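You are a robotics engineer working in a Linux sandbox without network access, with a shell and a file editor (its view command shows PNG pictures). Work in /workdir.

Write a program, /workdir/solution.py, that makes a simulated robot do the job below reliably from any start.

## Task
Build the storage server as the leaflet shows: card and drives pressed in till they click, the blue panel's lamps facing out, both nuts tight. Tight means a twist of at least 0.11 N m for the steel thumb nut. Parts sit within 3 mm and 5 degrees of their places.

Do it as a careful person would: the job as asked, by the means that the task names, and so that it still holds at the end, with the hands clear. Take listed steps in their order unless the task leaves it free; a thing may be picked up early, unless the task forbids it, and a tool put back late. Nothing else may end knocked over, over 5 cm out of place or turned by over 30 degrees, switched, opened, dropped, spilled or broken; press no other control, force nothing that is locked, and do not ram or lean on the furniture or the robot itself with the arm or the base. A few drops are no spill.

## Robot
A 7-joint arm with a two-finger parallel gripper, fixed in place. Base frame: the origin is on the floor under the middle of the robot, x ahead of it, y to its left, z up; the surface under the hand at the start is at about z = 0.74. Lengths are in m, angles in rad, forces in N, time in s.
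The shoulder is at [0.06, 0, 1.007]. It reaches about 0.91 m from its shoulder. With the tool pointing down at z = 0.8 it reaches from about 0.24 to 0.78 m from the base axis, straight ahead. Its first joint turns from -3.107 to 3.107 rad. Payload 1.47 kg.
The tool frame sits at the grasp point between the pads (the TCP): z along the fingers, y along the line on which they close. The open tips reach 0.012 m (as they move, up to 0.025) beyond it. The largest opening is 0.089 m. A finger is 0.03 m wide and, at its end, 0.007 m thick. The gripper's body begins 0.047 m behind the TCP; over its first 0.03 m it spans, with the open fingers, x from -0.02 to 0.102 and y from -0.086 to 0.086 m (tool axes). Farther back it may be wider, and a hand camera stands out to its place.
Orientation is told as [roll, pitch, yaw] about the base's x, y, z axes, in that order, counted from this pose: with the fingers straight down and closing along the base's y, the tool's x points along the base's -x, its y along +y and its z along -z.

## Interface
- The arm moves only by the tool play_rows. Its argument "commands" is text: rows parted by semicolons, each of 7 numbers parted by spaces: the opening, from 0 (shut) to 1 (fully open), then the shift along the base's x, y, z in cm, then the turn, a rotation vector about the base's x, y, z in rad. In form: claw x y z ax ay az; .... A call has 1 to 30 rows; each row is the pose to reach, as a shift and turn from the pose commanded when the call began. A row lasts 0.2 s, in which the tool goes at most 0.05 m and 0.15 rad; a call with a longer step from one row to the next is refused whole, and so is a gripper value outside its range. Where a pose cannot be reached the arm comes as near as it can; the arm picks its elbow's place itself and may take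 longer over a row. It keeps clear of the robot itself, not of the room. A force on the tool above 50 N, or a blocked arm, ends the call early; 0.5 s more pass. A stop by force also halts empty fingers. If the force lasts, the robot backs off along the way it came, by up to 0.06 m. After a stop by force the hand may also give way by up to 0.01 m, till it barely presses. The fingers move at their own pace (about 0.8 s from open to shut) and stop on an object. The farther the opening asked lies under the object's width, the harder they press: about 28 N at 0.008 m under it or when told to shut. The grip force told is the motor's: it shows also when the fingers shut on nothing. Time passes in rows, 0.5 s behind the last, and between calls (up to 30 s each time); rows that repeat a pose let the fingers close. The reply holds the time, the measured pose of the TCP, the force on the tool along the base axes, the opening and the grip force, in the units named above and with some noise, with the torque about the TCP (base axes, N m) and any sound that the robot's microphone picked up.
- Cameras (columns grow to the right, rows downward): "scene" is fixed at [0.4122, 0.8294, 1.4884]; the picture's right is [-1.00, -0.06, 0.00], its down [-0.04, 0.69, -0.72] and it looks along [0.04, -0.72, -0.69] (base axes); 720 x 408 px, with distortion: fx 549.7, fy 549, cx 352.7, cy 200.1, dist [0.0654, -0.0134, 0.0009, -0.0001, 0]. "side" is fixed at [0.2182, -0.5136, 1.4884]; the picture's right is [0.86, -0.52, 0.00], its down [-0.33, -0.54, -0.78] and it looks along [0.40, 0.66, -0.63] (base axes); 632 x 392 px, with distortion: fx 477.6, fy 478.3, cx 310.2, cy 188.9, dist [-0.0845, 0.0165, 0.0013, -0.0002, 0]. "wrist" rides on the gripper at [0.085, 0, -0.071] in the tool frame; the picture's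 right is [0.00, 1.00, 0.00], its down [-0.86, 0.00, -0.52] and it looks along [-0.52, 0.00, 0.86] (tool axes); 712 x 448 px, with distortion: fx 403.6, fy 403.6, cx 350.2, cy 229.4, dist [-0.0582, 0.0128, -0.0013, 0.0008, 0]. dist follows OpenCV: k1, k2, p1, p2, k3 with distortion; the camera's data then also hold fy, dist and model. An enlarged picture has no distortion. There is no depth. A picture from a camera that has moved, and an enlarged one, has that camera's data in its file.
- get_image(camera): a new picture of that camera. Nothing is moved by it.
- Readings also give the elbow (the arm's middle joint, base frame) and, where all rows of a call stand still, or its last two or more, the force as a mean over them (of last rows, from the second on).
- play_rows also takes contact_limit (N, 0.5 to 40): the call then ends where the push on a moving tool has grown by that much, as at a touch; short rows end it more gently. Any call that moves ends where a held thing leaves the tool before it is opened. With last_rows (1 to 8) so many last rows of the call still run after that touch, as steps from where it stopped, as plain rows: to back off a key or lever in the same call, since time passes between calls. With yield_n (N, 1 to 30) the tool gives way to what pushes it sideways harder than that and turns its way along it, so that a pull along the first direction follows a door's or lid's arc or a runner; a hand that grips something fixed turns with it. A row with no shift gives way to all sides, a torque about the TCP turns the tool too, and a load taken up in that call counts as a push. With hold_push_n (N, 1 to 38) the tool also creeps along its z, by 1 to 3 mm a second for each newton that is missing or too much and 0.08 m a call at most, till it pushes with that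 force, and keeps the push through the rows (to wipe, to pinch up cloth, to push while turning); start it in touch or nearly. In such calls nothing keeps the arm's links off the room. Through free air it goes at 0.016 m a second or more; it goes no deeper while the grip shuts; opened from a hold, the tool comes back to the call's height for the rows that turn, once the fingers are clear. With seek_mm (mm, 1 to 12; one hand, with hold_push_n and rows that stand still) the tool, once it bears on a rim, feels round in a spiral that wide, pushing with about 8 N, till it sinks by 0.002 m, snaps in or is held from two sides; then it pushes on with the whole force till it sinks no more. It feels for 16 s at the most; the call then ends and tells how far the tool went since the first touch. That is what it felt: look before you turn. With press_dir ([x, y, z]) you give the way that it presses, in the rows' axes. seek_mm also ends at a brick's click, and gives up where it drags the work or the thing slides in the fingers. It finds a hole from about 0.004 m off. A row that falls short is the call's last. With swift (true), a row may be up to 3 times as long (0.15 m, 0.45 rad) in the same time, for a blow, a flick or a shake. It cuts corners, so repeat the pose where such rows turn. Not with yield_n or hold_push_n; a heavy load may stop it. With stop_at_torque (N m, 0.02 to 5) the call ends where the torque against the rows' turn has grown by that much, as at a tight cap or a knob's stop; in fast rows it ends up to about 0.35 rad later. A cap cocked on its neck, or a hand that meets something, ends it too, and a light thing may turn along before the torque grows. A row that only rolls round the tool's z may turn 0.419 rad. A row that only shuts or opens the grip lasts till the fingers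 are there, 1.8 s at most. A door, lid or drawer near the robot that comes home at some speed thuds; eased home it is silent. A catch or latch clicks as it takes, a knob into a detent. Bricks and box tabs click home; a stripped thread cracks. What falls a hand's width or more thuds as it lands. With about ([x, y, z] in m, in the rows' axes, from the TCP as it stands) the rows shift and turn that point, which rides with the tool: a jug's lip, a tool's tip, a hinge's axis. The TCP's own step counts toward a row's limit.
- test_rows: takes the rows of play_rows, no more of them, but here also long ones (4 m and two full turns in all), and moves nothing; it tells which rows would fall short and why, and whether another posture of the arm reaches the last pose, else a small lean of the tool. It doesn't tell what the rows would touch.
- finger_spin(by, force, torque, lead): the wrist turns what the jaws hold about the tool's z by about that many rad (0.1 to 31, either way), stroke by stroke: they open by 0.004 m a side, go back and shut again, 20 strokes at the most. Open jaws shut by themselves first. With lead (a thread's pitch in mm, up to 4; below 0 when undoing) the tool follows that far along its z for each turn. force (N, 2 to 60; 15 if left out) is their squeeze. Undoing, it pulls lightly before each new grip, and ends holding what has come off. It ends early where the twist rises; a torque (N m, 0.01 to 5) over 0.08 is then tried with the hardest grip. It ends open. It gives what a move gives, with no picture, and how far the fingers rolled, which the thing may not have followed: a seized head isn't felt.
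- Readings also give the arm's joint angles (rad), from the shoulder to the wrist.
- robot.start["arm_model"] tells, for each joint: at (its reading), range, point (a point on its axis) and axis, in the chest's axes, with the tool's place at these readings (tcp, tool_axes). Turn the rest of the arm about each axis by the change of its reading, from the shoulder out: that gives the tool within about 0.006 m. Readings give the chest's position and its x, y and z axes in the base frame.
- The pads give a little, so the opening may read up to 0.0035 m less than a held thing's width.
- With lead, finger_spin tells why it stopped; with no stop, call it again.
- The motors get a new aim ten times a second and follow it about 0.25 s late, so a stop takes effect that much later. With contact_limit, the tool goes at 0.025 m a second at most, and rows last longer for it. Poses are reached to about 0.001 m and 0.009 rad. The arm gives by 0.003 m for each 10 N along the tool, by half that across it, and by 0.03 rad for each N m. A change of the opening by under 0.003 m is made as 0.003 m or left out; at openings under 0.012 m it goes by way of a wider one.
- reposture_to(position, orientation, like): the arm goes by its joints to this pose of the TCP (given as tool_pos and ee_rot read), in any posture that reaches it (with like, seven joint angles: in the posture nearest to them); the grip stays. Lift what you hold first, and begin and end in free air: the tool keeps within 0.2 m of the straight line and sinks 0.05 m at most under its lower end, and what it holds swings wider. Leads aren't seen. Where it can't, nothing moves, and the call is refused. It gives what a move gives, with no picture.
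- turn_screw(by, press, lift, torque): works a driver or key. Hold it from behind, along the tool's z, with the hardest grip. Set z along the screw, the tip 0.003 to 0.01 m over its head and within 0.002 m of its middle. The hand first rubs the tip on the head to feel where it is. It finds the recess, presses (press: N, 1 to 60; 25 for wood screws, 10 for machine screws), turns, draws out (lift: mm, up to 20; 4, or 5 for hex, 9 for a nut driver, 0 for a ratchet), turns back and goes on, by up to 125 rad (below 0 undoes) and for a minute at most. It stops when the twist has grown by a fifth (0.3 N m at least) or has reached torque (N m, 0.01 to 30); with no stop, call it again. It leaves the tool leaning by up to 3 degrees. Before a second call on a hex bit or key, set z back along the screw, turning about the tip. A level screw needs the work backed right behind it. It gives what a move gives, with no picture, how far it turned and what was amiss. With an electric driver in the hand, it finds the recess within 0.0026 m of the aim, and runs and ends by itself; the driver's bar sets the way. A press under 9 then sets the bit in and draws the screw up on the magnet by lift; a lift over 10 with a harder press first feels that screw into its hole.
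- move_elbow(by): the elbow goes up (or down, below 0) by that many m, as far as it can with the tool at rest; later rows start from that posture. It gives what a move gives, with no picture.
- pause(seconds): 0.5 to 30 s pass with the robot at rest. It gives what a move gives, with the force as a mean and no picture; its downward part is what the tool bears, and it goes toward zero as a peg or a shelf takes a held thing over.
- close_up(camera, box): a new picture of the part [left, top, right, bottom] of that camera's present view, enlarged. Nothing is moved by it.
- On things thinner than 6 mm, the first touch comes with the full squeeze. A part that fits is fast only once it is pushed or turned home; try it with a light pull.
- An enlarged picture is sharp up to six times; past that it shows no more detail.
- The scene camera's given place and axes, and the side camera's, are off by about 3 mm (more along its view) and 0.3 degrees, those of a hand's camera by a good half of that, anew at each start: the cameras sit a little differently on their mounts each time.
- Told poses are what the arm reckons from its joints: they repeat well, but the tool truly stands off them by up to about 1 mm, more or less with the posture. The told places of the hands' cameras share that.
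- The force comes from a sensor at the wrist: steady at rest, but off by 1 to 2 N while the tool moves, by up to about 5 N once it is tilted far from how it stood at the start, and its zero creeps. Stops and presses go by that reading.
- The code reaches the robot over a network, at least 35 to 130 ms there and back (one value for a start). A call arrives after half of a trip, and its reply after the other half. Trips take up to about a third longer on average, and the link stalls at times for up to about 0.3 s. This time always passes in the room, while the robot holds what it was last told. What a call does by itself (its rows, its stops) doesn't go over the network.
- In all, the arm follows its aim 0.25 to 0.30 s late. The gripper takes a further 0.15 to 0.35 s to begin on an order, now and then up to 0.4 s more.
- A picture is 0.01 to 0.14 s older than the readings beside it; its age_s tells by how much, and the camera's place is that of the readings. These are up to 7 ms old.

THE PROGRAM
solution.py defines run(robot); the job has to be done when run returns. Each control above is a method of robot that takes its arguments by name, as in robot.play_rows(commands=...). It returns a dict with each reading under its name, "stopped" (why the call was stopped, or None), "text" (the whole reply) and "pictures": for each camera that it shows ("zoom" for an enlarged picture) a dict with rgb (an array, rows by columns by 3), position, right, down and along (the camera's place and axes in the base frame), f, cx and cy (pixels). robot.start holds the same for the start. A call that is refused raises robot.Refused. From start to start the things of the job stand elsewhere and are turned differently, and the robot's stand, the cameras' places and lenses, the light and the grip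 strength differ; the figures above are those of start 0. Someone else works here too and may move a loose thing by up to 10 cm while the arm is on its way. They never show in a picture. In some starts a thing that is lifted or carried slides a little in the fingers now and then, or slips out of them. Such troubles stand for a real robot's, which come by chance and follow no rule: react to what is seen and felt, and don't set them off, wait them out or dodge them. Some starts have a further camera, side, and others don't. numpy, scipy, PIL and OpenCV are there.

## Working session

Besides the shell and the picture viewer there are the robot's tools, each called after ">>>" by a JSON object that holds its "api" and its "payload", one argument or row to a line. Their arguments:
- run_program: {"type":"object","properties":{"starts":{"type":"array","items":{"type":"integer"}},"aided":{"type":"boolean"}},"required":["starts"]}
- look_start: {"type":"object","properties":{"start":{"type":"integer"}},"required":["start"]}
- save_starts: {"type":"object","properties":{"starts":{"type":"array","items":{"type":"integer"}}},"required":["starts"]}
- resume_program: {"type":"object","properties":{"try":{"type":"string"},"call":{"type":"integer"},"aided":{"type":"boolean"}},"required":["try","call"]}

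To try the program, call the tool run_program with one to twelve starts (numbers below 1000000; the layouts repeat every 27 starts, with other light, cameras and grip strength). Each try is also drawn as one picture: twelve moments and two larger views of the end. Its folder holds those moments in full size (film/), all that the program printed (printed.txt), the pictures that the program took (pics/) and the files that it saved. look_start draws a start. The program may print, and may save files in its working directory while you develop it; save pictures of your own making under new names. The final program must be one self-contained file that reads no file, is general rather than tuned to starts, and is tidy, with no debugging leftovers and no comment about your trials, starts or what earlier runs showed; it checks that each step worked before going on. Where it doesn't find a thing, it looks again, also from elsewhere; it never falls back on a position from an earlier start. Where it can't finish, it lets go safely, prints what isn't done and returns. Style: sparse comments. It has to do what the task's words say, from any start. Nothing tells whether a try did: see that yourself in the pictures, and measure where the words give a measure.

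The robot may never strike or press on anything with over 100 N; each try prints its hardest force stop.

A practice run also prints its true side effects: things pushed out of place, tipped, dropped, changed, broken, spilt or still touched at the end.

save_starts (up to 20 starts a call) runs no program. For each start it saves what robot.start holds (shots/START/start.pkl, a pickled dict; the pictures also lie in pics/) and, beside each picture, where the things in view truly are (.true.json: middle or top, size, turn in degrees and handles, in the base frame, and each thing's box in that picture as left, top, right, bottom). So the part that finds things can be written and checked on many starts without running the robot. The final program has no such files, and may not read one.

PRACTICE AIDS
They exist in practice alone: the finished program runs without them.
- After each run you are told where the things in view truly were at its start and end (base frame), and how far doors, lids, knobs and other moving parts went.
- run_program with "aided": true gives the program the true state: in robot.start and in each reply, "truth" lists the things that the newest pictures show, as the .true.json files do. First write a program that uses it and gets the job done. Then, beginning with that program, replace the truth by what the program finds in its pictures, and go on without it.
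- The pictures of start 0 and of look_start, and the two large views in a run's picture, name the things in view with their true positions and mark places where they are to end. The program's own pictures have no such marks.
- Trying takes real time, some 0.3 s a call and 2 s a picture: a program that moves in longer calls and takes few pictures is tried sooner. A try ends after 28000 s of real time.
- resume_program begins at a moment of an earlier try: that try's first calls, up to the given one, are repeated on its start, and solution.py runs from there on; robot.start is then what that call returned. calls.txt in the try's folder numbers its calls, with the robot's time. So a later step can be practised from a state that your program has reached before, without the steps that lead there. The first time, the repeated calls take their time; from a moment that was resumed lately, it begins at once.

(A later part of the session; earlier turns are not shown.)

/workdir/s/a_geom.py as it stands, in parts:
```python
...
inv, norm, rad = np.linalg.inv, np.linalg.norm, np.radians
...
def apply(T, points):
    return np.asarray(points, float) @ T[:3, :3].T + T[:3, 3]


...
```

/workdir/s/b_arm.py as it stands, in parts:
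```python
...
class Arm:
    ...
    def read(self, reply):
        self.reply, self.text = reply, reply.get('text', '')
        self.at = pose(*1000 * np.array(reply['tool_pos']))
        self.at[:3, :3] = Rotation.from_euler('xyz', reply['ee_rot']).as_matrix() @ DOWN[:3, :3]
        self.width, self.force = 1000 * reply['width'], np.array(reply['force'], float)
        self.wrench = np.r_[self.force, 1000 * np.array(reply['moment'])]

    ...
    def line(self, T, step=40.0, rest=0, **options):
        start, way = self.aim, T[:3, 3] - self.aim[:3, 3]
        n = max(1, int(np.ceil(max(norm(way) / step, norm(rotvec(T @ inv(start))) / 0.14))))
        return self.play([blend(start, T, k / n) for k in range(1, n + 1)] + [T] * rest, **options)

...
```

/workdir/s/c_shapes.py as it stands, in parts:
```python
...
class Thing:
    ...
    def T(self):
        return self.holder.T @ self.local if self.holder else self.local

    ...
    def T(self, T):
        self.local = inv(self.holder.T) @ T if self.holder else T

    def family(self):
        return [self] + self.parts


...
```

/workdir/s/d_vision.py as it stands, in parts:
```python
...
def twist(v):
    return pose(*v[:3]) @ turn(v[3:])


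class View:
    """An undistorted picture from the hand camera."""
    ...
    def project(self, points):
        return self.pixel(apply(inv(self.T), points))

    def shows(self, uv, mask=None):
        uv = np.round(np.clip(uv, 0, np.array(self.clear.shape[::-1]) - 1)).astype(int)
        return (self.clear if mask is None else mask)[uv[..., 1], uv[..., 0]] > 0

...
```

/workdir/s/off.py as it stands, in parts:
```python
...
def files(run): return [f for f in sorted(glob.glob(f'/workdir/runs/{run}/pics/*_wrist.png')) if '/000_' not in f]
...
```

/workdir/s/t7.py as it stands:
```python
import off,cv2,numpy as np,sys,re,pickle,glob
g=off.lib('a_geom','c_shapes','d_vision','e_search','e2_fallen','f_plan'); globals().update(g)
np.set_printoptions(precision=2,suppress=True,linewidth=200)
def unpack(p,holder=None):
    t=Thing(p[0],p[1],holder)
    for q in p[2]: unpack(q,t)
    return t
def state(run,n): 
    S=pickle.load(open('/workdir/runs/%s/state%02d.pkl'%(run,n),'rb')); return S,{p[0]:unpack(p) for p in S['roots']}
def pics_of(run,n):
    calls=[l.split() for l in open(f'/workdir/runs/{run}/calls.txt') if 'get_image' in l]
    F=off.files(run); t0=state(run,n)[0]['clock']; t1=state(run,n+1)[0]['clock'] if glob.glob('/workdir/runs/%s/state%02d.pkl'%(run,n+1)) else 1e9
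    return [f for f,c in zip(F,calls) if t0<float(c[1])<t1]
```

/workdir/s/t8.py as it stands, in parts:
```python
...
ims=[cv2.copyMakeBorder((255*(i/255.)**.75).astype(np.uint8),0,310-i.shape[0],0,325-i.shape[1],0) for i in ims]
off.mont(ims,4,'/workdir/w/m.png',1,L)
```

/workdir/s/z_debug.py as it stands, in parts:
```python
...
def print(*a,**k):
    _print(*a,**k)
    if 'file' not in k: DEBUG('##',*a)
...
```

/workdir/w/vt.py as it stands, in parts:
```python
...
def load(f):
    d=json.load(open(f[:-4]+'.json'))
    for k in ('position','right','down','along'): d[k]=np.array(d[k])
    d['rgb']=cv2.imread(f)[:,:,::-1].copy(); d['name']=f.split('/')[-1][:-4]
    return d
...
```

```bash
cd /workdir/s; grep -m1 -A12 "position" ../runs/037_start8/debug.txt | cut -c1-400; cat > dr.py <<'E'
exec(open('t7.py').read())
def unview(d):
    v=View.__new__(View); v.__dict__.update(d); v.rgb=cv2.imdecode(d['rgb'],1); v.clear=np.unpackbits(d['clear'])[:v.rgb.size//3].reshape(v.rgb.shape[:2]); v.colours=None
    v.tone=cv2.GaussianBlur(np.sqrt(v.rgb.astype(np.float32)+4)*16,(0,0),0.6); return v
def cases(pat='028_*'):
    for f in sorted(glob.glob('/workdir/runs/%s/drops.pkl'%pat)):
        for i,c in enumerate(pickle.load(open(f,'rb'))):
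            c['name']='%s.%d'%(f.split('/')[-2][9:],i)
            for k in ('views','close','zoom'):
                if k in c: c[k]=[unview(d) for d in c[k]]
            c['things']=[t for p in c['roots'] for t in unpack(p).family()]; yield c
E
cat > t12.py <<'E'
exec(open('dr.py').read())
ims=[]
for c in cases('037_*'):
    if c['kind']!='nut': continue
    row=[]
    for v,s in ((c['views'][0],16),(c['close'][1],22),(c['zoom'][0],None),(c['zoom'][1],None)):
        u=v.project(c['at']); s=s or int(17*v.f/norm(v.T[:3,3]-c['at']))
        row.append(cv2.resize(cv2.getRectSubPix(v.rgb,(2*s,2*s),tuple(u))[:,:,::-1],(180,180),interpolation=cv2.INTER_CUBIC))
    im=np.hstack(row); cv2.putText(im,'%s %d'%(c['name'],c['tilt']),(4,16),0,.55,(0,0,255),2); ims.append(im)
cv2.imwrite('/workdir/w/m.png',np.hstack([np.vstack(ims[:8]),np.vstack(ims[8:])]))
E
python3 t12.py
```

```text
{'position': array([0.4382, 0.4302, 1.0389]), 'right': array([ 7.536e-01, -6.573e-01, -7.000e-04]), 'down': array([-6.573e-01, -7.536e-01, -6.000e-04]), 'along': array([-2.e-04,  9.e-04, -1.e+00]), 'f': 1554.0, 'cx': -308.1, 'cy': -62.6, 'age_s': 0.098} (449, 712, 3) [[ 7.53616436e-01 -6.57314415e-01 -1.66573215e-04  4.38200000e+02]
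 [-6.57314040e-01 -7.53616236e-01  9.06154504e-04  4.30200000e+02]
 [-7.21160696e-04 -5.73402015e-04 -9.99999576e-01  1.03890000e+03]
 [ 0.00000000e+00  0.00000000e+00  0.00000000e+00  1.00000000e+00]] (np.float64(519.5191658573335), np.float64(302.9669007559028))
{'position': array([0.5889, 0.2233, 1.0395]), 'right': array([ 0.3907, -0.9205, -0.0013]), 'down': array([-0.9205, -0.3907,  0.0057]), 'along': array([-5.8e-03, -9.0e-04, -1.0e+00]), 'f': 1545.3, 'cx': 1019.8, 'cy': -65.7, 'age_s': 0.103} (449, 712, 3) [[ 3.90702625e-01 -9.20498821e-01 -5.77737652e-03  5.88900000e+02]
 [-9.20516001e-01 -3.90703546e-01 -1.01516938e-03  2.23300000e+02]
 [-1.32277927e-03  5.71479688e-03 -9.99982796e-01  1.03950000e+03]
 [ 0.00000000e+00  0.00000000e+00  0.00000000e+00  1.00000000e+00]] (np.float64(181.61898369812434), np.float64(303.6968479598813))
  sight nut 0.41 [ 0.3  0.9 -0. ] [-0.  0.  0.]
 grip nut 16.9 28.1 [-0.2 -0.4  0.3] [-2.  2.  4.] [0.1 0.3 0.1] slack 220 [-0.08  1.75]
dropped nut row 22 of 28
## nut from 174 moved 119 z 7.0 tilt 180
## -10 is not a number from 0 to 448
```

View /workdir/w/m.png

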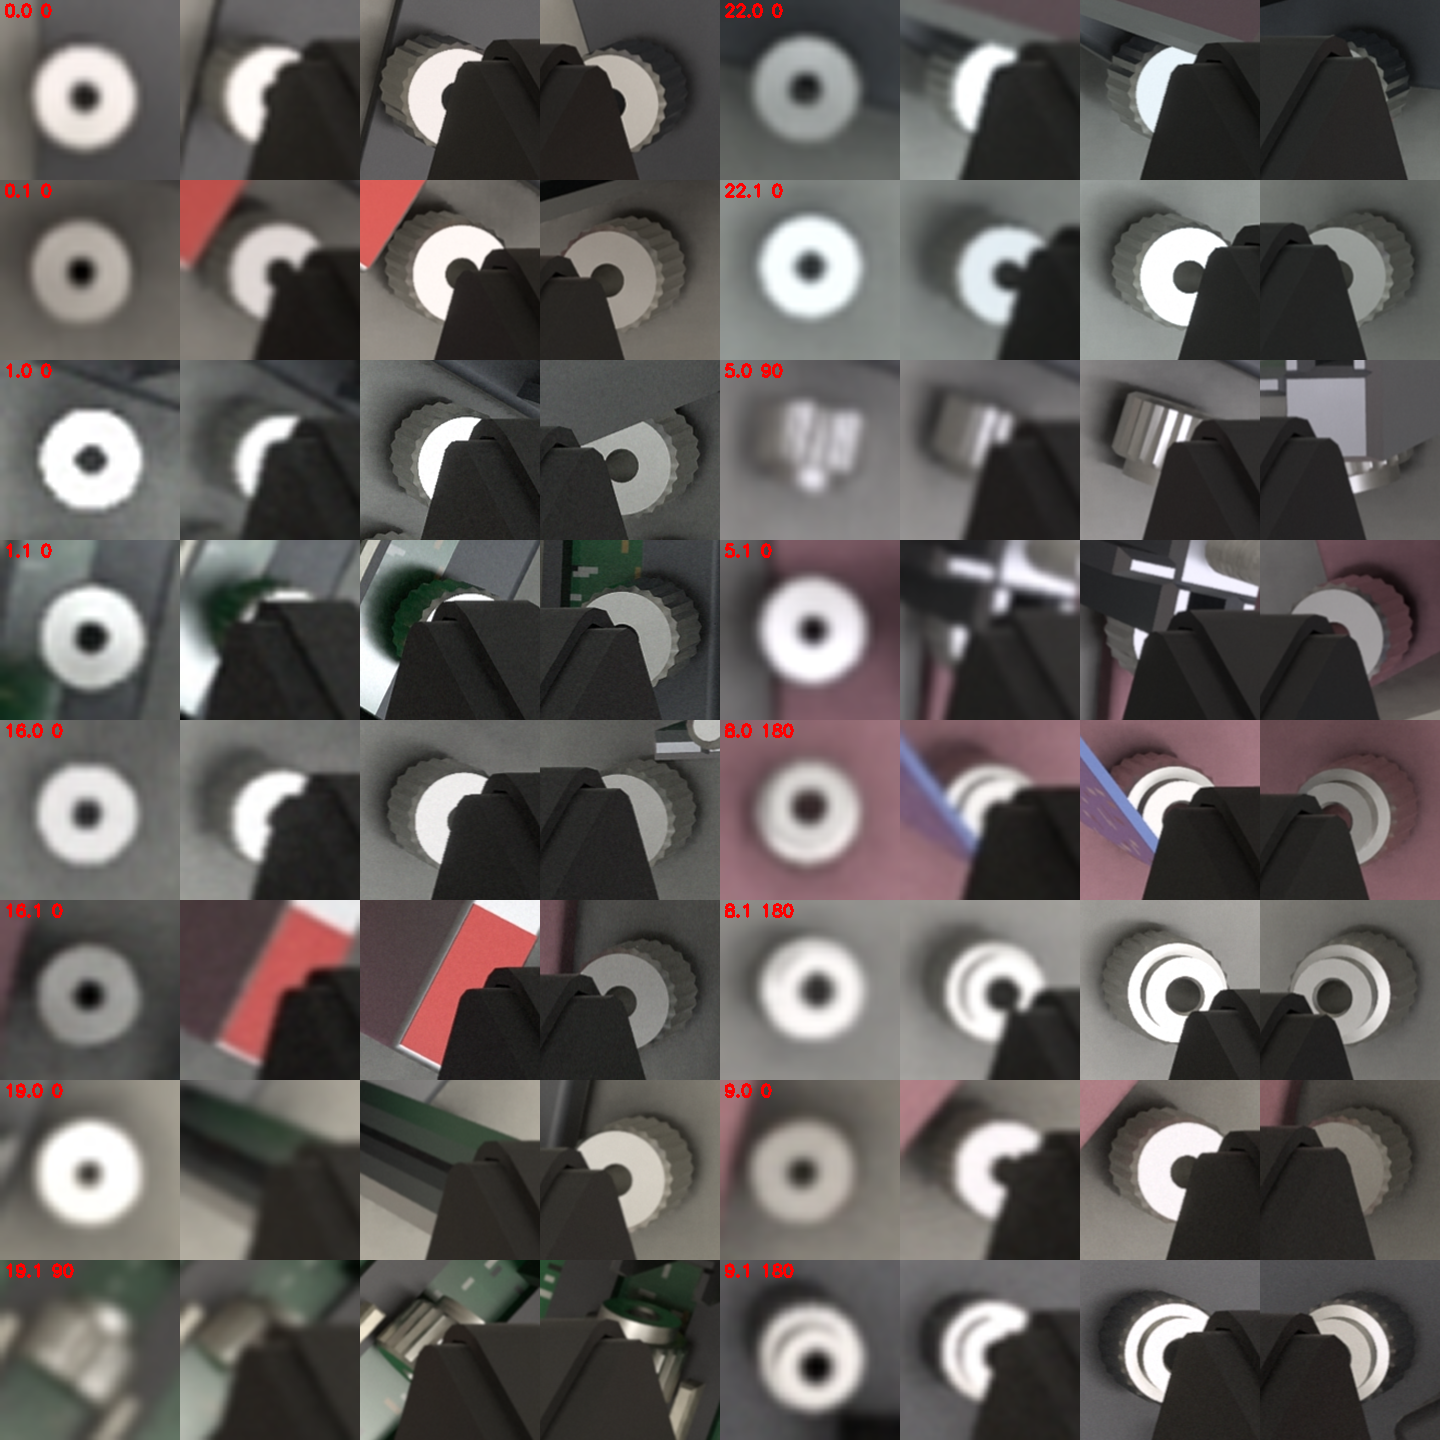

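```bash
cd /workdir/s; cat > t13.py <<'E'
exec(open('dr.py').read())
res={**pickle.load(open('res0.pkl','rb')),**pickle.load(open('res1.pkl','rb'))}
def ortho(v,T,y,x0,x1,z0,z1,k=4):
    X,Z=np.meshgrid(np.arange(x0,x1,1/k),np.arange(z1,z0,-1/k)); uv=v.project(apply(T,np.dstack([X,0*X+y,Z]))).astype(np.float32)
    im=cv2.remap(v.rgb[:,:,::-1],uv[...,0],uv[...,1],cv2.INTER_CUBIC); im=(255*(im/255.)**.6).astype(np.uint8)
    for x in range(-40,41,10): cv2.line(im,(int((x-x0)*k),0),(int((x-x0)*k),6+6*(x==0)),(0,0,255))
    for z in range(0,91,10): cv2.line(im,(0,int((z1-z)*k)),(6+6*(z==0),int((z1-z)*k)),(0,0,255))
    return im
ims=[]
for c in cases():
    if c['name'] in ('13.1','6.1'):
        T=res[c['name']]; s=np.sign(T[2,1])
        for v in c['views'][:2]: ims.append(ortho(v,T,s*7.2,-50,50,-10,90))
S,R=state('029_start168',2); rack=R['drive rack']
S,R=state('029_start168',0); fan=R['drive rack'].parts[0]; card=R['drive rack'].parts[2]
for f in off.files('029_start168')[:14]:
    v=View(off.raw(f),89); v.T=v.told@twist(S['mount']); e=apply(inv(fan.T),v.T[:3,3]); print(f[-13:],e.round())
    if abs(e[1])>100 and v.shows(v.project(apply(fan.T,(0,0,40)))): ims.append(ortho(v,fan.T,np.sign(e[1])*7.5,-50,50,-10,90))
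while len(ims)%4: ims.append(0*ims[0])
cv2.imwrite('/workdir/w/m.png',np.vstack([np.hstack(ims[i:i+4]) for i in range(0,len(ims),4)]))
E
python3 t13.py
```

```text
005_wrist.png [ 583. -300.  482.]
007_wrist.png [ 794. -193.  482.]
010_wrist.png [495. -23. 482.]
012_wrist.png [154. -37. 482.]
015_wrist.png [ 290. -230.  482.]
018_wrist.png [257. -56. 281.]
020_wrist.png [ 206. -197.  281.]
023_wrist.png [256. -56. 281.]
025_wrist.png [ 352. -171.  281.]
036_wrist.png [ 108. -201.  421.]
039_wrist.png [112. -13. 224.]
055_wrist.png [ 89. -14. 204.]
065_wrist.png [208. -64. 289.]
069_wrist.png [209. -64. 191.]
```

View /workdir/w/m.png

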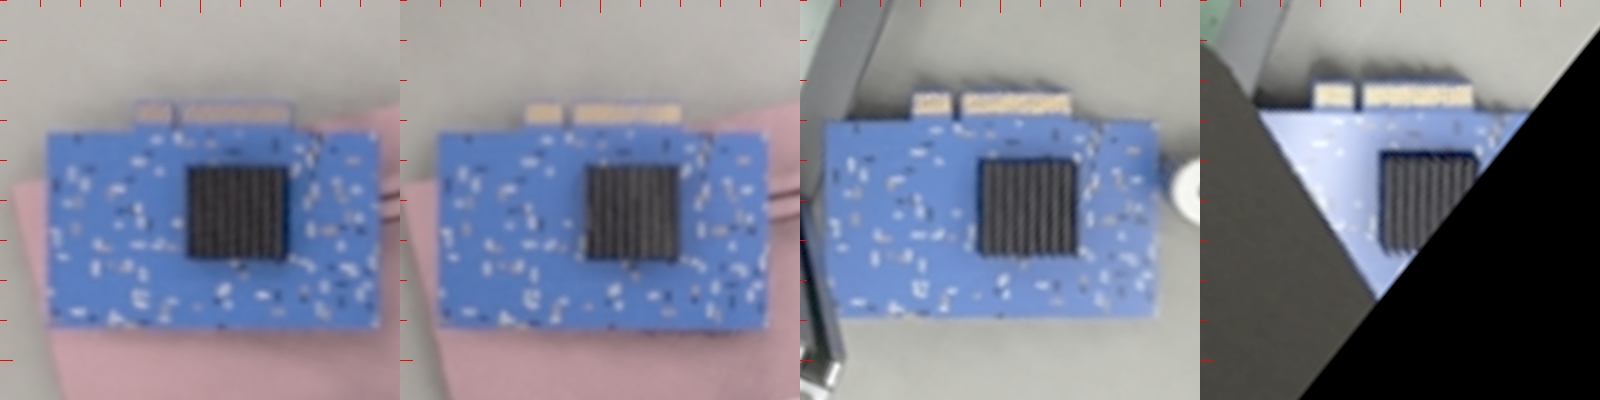

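```bash
cd /workdir/s; cat > t13b.py <<'E'
exec(open('t13.py').read().split("ims=[]")[0])
cand=[]
for c in cases('037_*'):
    for t in c['things']:
        if t.kind in('fan','card'):
            for v in c['views']+c['close']:
                e=apply(inv(t.T),v.T[:3,3])
                if v.shows(v.project(apply(t.T,[(x,0,z) for x in(-40,40) for z in (0,70)]))).all(): cand.append((t.kind,np.sign(e[1]),abs(e[1])/norm(e)**2,v,t.T))
ims=[]
for k,s in (('fan',-1),('fan',1),('card',-1),('card',1)):
    L=sorted([x for x in cand if x[:2]==(k,s)],key=lambda x:-x[2])[:2]; print(k,s,len(L))
    ims+=[ortho(x[3],x[4],s*(7.3 if k=='fan' or s<0 else .8),-50,50,-10,90) for x in L]
while len(ims)%4: ims.append(0*ims[0])
cv2.imwrite('/workdir/w/m.png',np.vstack([np.hstack(ims[i:i+4]) for i in range(0,len(ims),4)]))
E
python3 t13b.py
```

```text
fan -1 2
fan 1 1
card -1 2
card 1 2
```

View /workdir/w/m.png

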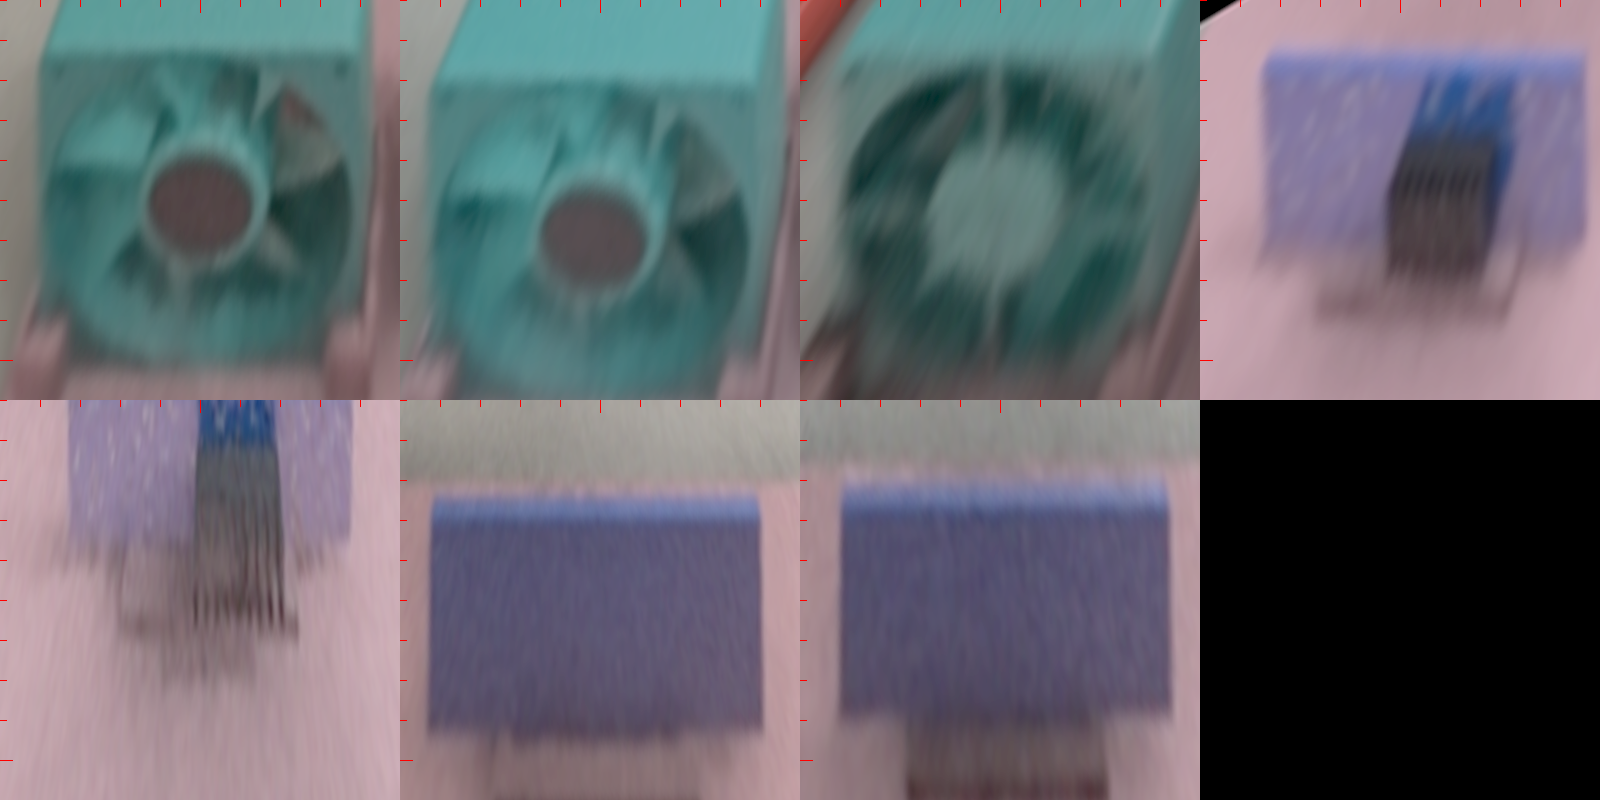

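```bash
cd /workdir/s; ls; wc -l *.py; cat mk.py; cat a_geom.py b_arm.py
```

```text
a_geom.py
at.py
b_arm.py
c_shapes.py
d_vision.py
dr.py
e2_fallen.py
e_search.py
ed.py
f_plan.py
g_build.py
m1.png
mk.py
o1.txt
o2.txt
off.py
old
res0.pkl
res1.pkl
resume.txt
t1.py
t10.py
t11.py
t12.py
t13.py
t13b.py
t2.py
t3.py
t4.py
t5.py
t6.py
t7.py
t8.py
t9.py
x_collect.py
x_drop.py
x_drop2.py
x_hand.py
x_push.py
x_resume.py
x_seek.py
x_small.py
x_test.py
z_debug.py
   110 a_geom.py
     4 at.py
   109 b_arm.py
   154 c_shapes.py
   191 d_vision.py
    11 dr.py
   111 e2_fallen.py
   127 e_search.py
     5 ed.py
   170 f_plan.py
   571 g_build.py
     5 mk.py
    41 off.py
    19 t1.py
    25 t10.py
     7 t11.py
    10 t12.py
    20 t13.py
    14 t13b.py
    12 t2.py
    19 t3.py
    22 t4.py
    15 t5.py
    34 t6.py
    13 t7.py
    20 t8.py
    12 t9.py
    19 x_collect.py
    30 x_drop.py
    32 x_drop2.py
    16 x_hand.py
     7 x_push.py
    23 x_resume.py
     5 x_seek.py
    19 x_small.py
     7 x_test.py
    24 z_debug.py
  2033 total
import sys,re
src=''.join(open('/workdir/s/%s.py'%n).read() for n in ('a_geom','b_arm','c_shapes','d_vision','e_search','f_plan','g_build'))
if 'final' in sys.argv: src=''.join(l for l in src.splitlines(True) if not l.lstrip().startswith('DEBUG'))
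else: src+='\n'+open('/workdir/s/z_debug.py').read()+''.join(open('/workdir/s/%s.py'%n).read() for n in sys.argv[1:])
compile(src,'solution.py','exec'); open('/workdir/solution.py','w').write(src); print(len(src.splitlines()),'lines')
"""Builds the storage server. Lengths are in mm and poses are 4 x 4 matrices in the base frame."""
import itertools
from typing import NamedTuple

import cv2
import numpy as np
from scipy.spatial.transform import Rotation

UP = np.array([0.0, 0.0, 1.0])
DOWN = np.diag([-1.0, 1.0, -1.0, 1.0])
SHOULDER = np.array([60.0, 0.0, 1007.0])
inv, norm, rad = np.linalg.inv, np.linalg.norm, np.radians


class Trouble(Exception):
    pass


class Dropped(Trouble):
    def __init__(self, thing):
        super().__init__('the %s slipped out of the fingers' % thing.kind)
        self.thing = thing


# ---------------------------------------------------------------- geometry

def pose(x=0.0, y=0.0, z=0.0, yaw=0.0):
    c, s = np.cos(yaw), np.sin(yaw)
    return np.array([[c, -s, 0, x], [s, c, 0, y], [0, 0, 1, z], [0, 0, 0, 1]], float)


def turn(vector):
    T = np.eye(4)
    T[:3, :3] = Rotation.from_rotvec(vector).as_matrix()
    return T


def rotvec(T):
    return Rotation.from_matrix(T[:3, :3]).as_rotvec()


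def apply(T, points):
    return np.asarray(points, float) @ T[:3, :3].T + T[:3, 3]


def raised(T, dz):
    return pose(z=dz) @ T


def turned_about(T, point, vector):
    return pose(*point) @ turn(vector) @ pose(*-np.asarray(point, float)) @ T


def blend(A, B, f):
    T = turn(f * rotvec(B @ inv(A))) @ A
    T[:3, 3] = A[:3, 3] + f * (B[:3, 3] - A[:3, 3])
    return T


def wrap(angle):
    return (angle + np.pi) % (2 * np.pi) - np.pi


def yaw_of(T):
    return np.arctan2(-T[0, 1], T[1, 1])


def bearing(p):
    return np.arctan2(p[1] - SHOULDER[1], p[0] - SHOULDER[0])


def radius(p):
    return np.hypot(p[0] - SHOULDER[0], p[1] - SHOULDER[1])


def polar(r, az, z):
    return np.array([SHOULDER[0] + r * np.cos(az), SHOULDER[1] + r * np.sin(az), z])


def outward(az):
    """Axis about which the fingers swing away from the robot."""
    return np.array([np.sin(az), -np.cos(az), 0.0])


def slack(T):
    """How far the arm is from being stretched straight with the tool at T."""
    wrist = T[:3, 3] - 247 * T[:3, 2] - SHOULDER
    across = wrist - T[:3, 2] * (wrist @ T[:3, 2])
    return 645 - norm(wrist - 76 * across / norm(across))


def tilt_and_spin(T):
    """The tool's tilt from straight down, and its spin counted from the last joint's dead spot."""
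    axis = np.cross(-UP, T[:3, 2])
    tilt = axis / max(norm(axis), 1e-9) * np.arctan2(norm(axis), -T[2, 2])
    return tilt, (yaw_of(turn(-tilt) @ T) - bearing(T[:3, 3])) % (2 * np.pi)


def spin_room(T):
    return np.pi - abs(tilt_and_spin(T)[1] - np.pi)


def leaned(T, pivot, margin=5):
    """T, swung outward about the pivot as far as the reach makes necessary."""
    for angle in np.arange(0, 1.0, 0.02):
        Q = turned_about(T, pivot, angle * outward(bearing(pivot)))
        if slack(Q) > margin:
            break
    return Q


# ---------------------------------------------------------------- the arm

class Arm:
    """Keeps the commanded pose (aim) apart from the measured one (at)."""

    def __init__(self, robot):
        self.robot = robot
        self.read(robot.start)
        self.aim, self.opening = self.at, self.width

    def read(self, reply):
        self.reply, self.text = reply, reply.get('text', '')
        self.at = pose(*1000 * np.array(reply['tool_pos']))
        self.at[:3, :3] = Rotation.from_euler('xyz', reply['ee_rot']).as_matrix() @ DOWN[:3, :3]
        self.width, self.force = 1000 * reply['width'], np.array(reply['force'], float)
        self.wrench = np.r_[self.force, 1000 * np.array(reply['moment'])]

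    def play(self, path, **options):
        """Runs along the poses; False if the arm stopped on the way."""
        for first in range(0, len(path), 30):
            part, claw = path[first:first + 30], np.clip(self.opening / 89, 0, 1)
            rows = [(claw, *(T[:3, 3] - self.aim[:3, 3]) / 10, *rotvec(T @ inv(self.aim))) for T in part]
            self.read(self.robot.play_rows(
                commands=';'.join(' '.join('%.5f' % v for v in row) for row in rows), **options))
            DEBUG_TEXT(self)
            if 'on the row' in self.text:
                way = part[-1][:3, 3] - self.aim[:3, 3]
                self.aim = blend(self.aim, part[-1], (self.at - self.aim)[:3, 3] @ way / max(way @ way, 1e-9))
                return False
            if self.reply['stopped'] or 'short' in self.text or 'left the tool' in self.text:
                self.aim = self.at
                return False
            self.aim = part[-1]
        return True

    def line(self, T, step=40.0, rest=0, **options):
        start, way = self.aim, T[:3, 3] - self.aim[:3, 3]
        n = max(1, int(np.ceil(max(norm(way) / step, norm(rotvec(T @ inv(start))) / 0.14))))
        return self.play([blend(start, T, k / n) for k in range(1, n + 1)] + [T] * rest, **options)

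    def grip(self, opening):
        self.opening = opening
        self.play([self.aim] * 3)

    def travel(self, goal, floor, tip=(0, 0, 25)):
        """Goes up, over and gently down, with the point tip (tool frame) no lower than floor on the way over."""
        def state(T):
            p, (tilt, spin) = apply(T, tip), tilt_and_spin(T)
            return np.array([*p, *tilt[:2], spin + wrap(bearing(T[:3, 3]) - bearing(p))])

        def tool(s):
            T = turn([s[3], s[4], 0]) @ pose(yaw=s[5] + bearing(s)) @ DOWN
            return leaned(pose(*s[:3]) @ T @ pose(*-np.array(tip, float)), s[:3], min(5, slack(goal) - 1))

        a, b = state(self.aim), state(goal)
        stops = [a, np.r_[a[:2], max(a[2], floor), a[3:]], np.r_[b[:2], max(b[2], floor), b[3:]], b]
        path, ends = [self.aim], []
        for u, v in zip(stops, stops[1:]):
            n = int(np.ceil(max(norm(v[:3] - u[:3]) / 30, norm(v[3:] - u[3:]) / 0.11)))
            for T in [tool(u + (v - u) * k / n) for k in range(1, n + 1)] + [tool(v)] * (n > 0):
                last = path[-1]
                m = max(1, int(np.ceil(max(norm(T[:3, 3] - last[:3, 3]) / 48, norm(rotvec(T @ inv(last))) / 0.145))))
                path += [blend(last, T, k / m) for k in range(1, m + 1)]
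            ends.append(len(path))
        if b[2] > floor - 3:
            return self.play(path[1:] + [goal])
        return self.play(path[1:ends[1]]) and self.play(path[ends[1]:] + [goal], contact_limit=7)

    def unfold(self, T):
        """Takes the posture with the elbow straight up, at T."""
        euler = Rotation.from_matrix((T @ DOWN)[:3, :3]).as_euler('xyz')
        like = [bearing(T[:3, 3]), 0, 0, 1.8, 0, 1.5, np.pi - tilt_and_spin(T)[1]]
        self.read(self.robot.reposture_to(position=list(T[:3, 3] / 1000), orientation=list(euler), like=like))
        self.aim = T

    def settle(self, T, point=(0, 0, 0)):
        """Goes to T; returns the shift that makes up for the tool's remaining lean at that point of it."""
        self.line(T, rest=1, contact_limit=6)
        off, lean = (self.at - self.aim)[:3, 3], rotvec(self.at @ inv(self.aim))
        # errors below the arm's smallest step cannot be corrected
        self.aim = turned_about(self.aim, self.aim[:3, 3], 0.7 * lean * (np.abs(lean) > 0.006))
        self.aim = pose(*0.7 * off * (np.abs(off) > 0.6)) @ self.aim
        if np.abs(lean).max() > 0.006:
            self.line(T, rest=1, contact_limit=6)
        return pose(*((T - self.at)[:2, :3] @ point))

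    def relax(self):
        """Takes the strain out of the arm while it touches something."""
        for _ in range(2):
            self.line(self.at, rest=1)

    def press(self, most):
        """Bears straight down, harder and harder, till a click is heard or the force is most."""
        start, zero, depth = self.aim, self.force, self.at[2, 3]
        clicked = False
        while not clicked and self.force[2] - zero[2] < most and depth - self.at[2, 3] < 14 and start[2, 3] - self.aim[2, 3] < 45:
            push = self.force - zero
            step = np.r_[np.clip(0.12 * push[:2], -1, 1), -np.clip((most + 1 - push[2]) / 2, 1.5, 4)]
            if not self.line(pose(*step) @ self.aim, rest=2):
                break
            clicked = self.clicked()
            DEBUG('   press', np.round(self.force - zero, 1), np.round(self.aim[:3, 3] - start[:3, 3], 1), np.round(self.at[:3, 3] - start[:3, 3], 1), clicked)
        self.line(raised(start, self.at[2, 3] - start[2, 3]), step=6, rest=1)
        return clicked or self.clicked()

    def clicked(self):
        return any('snap' in line or 'click' in line for line in self.text.split('\n') if line.startswith('heard'))
```

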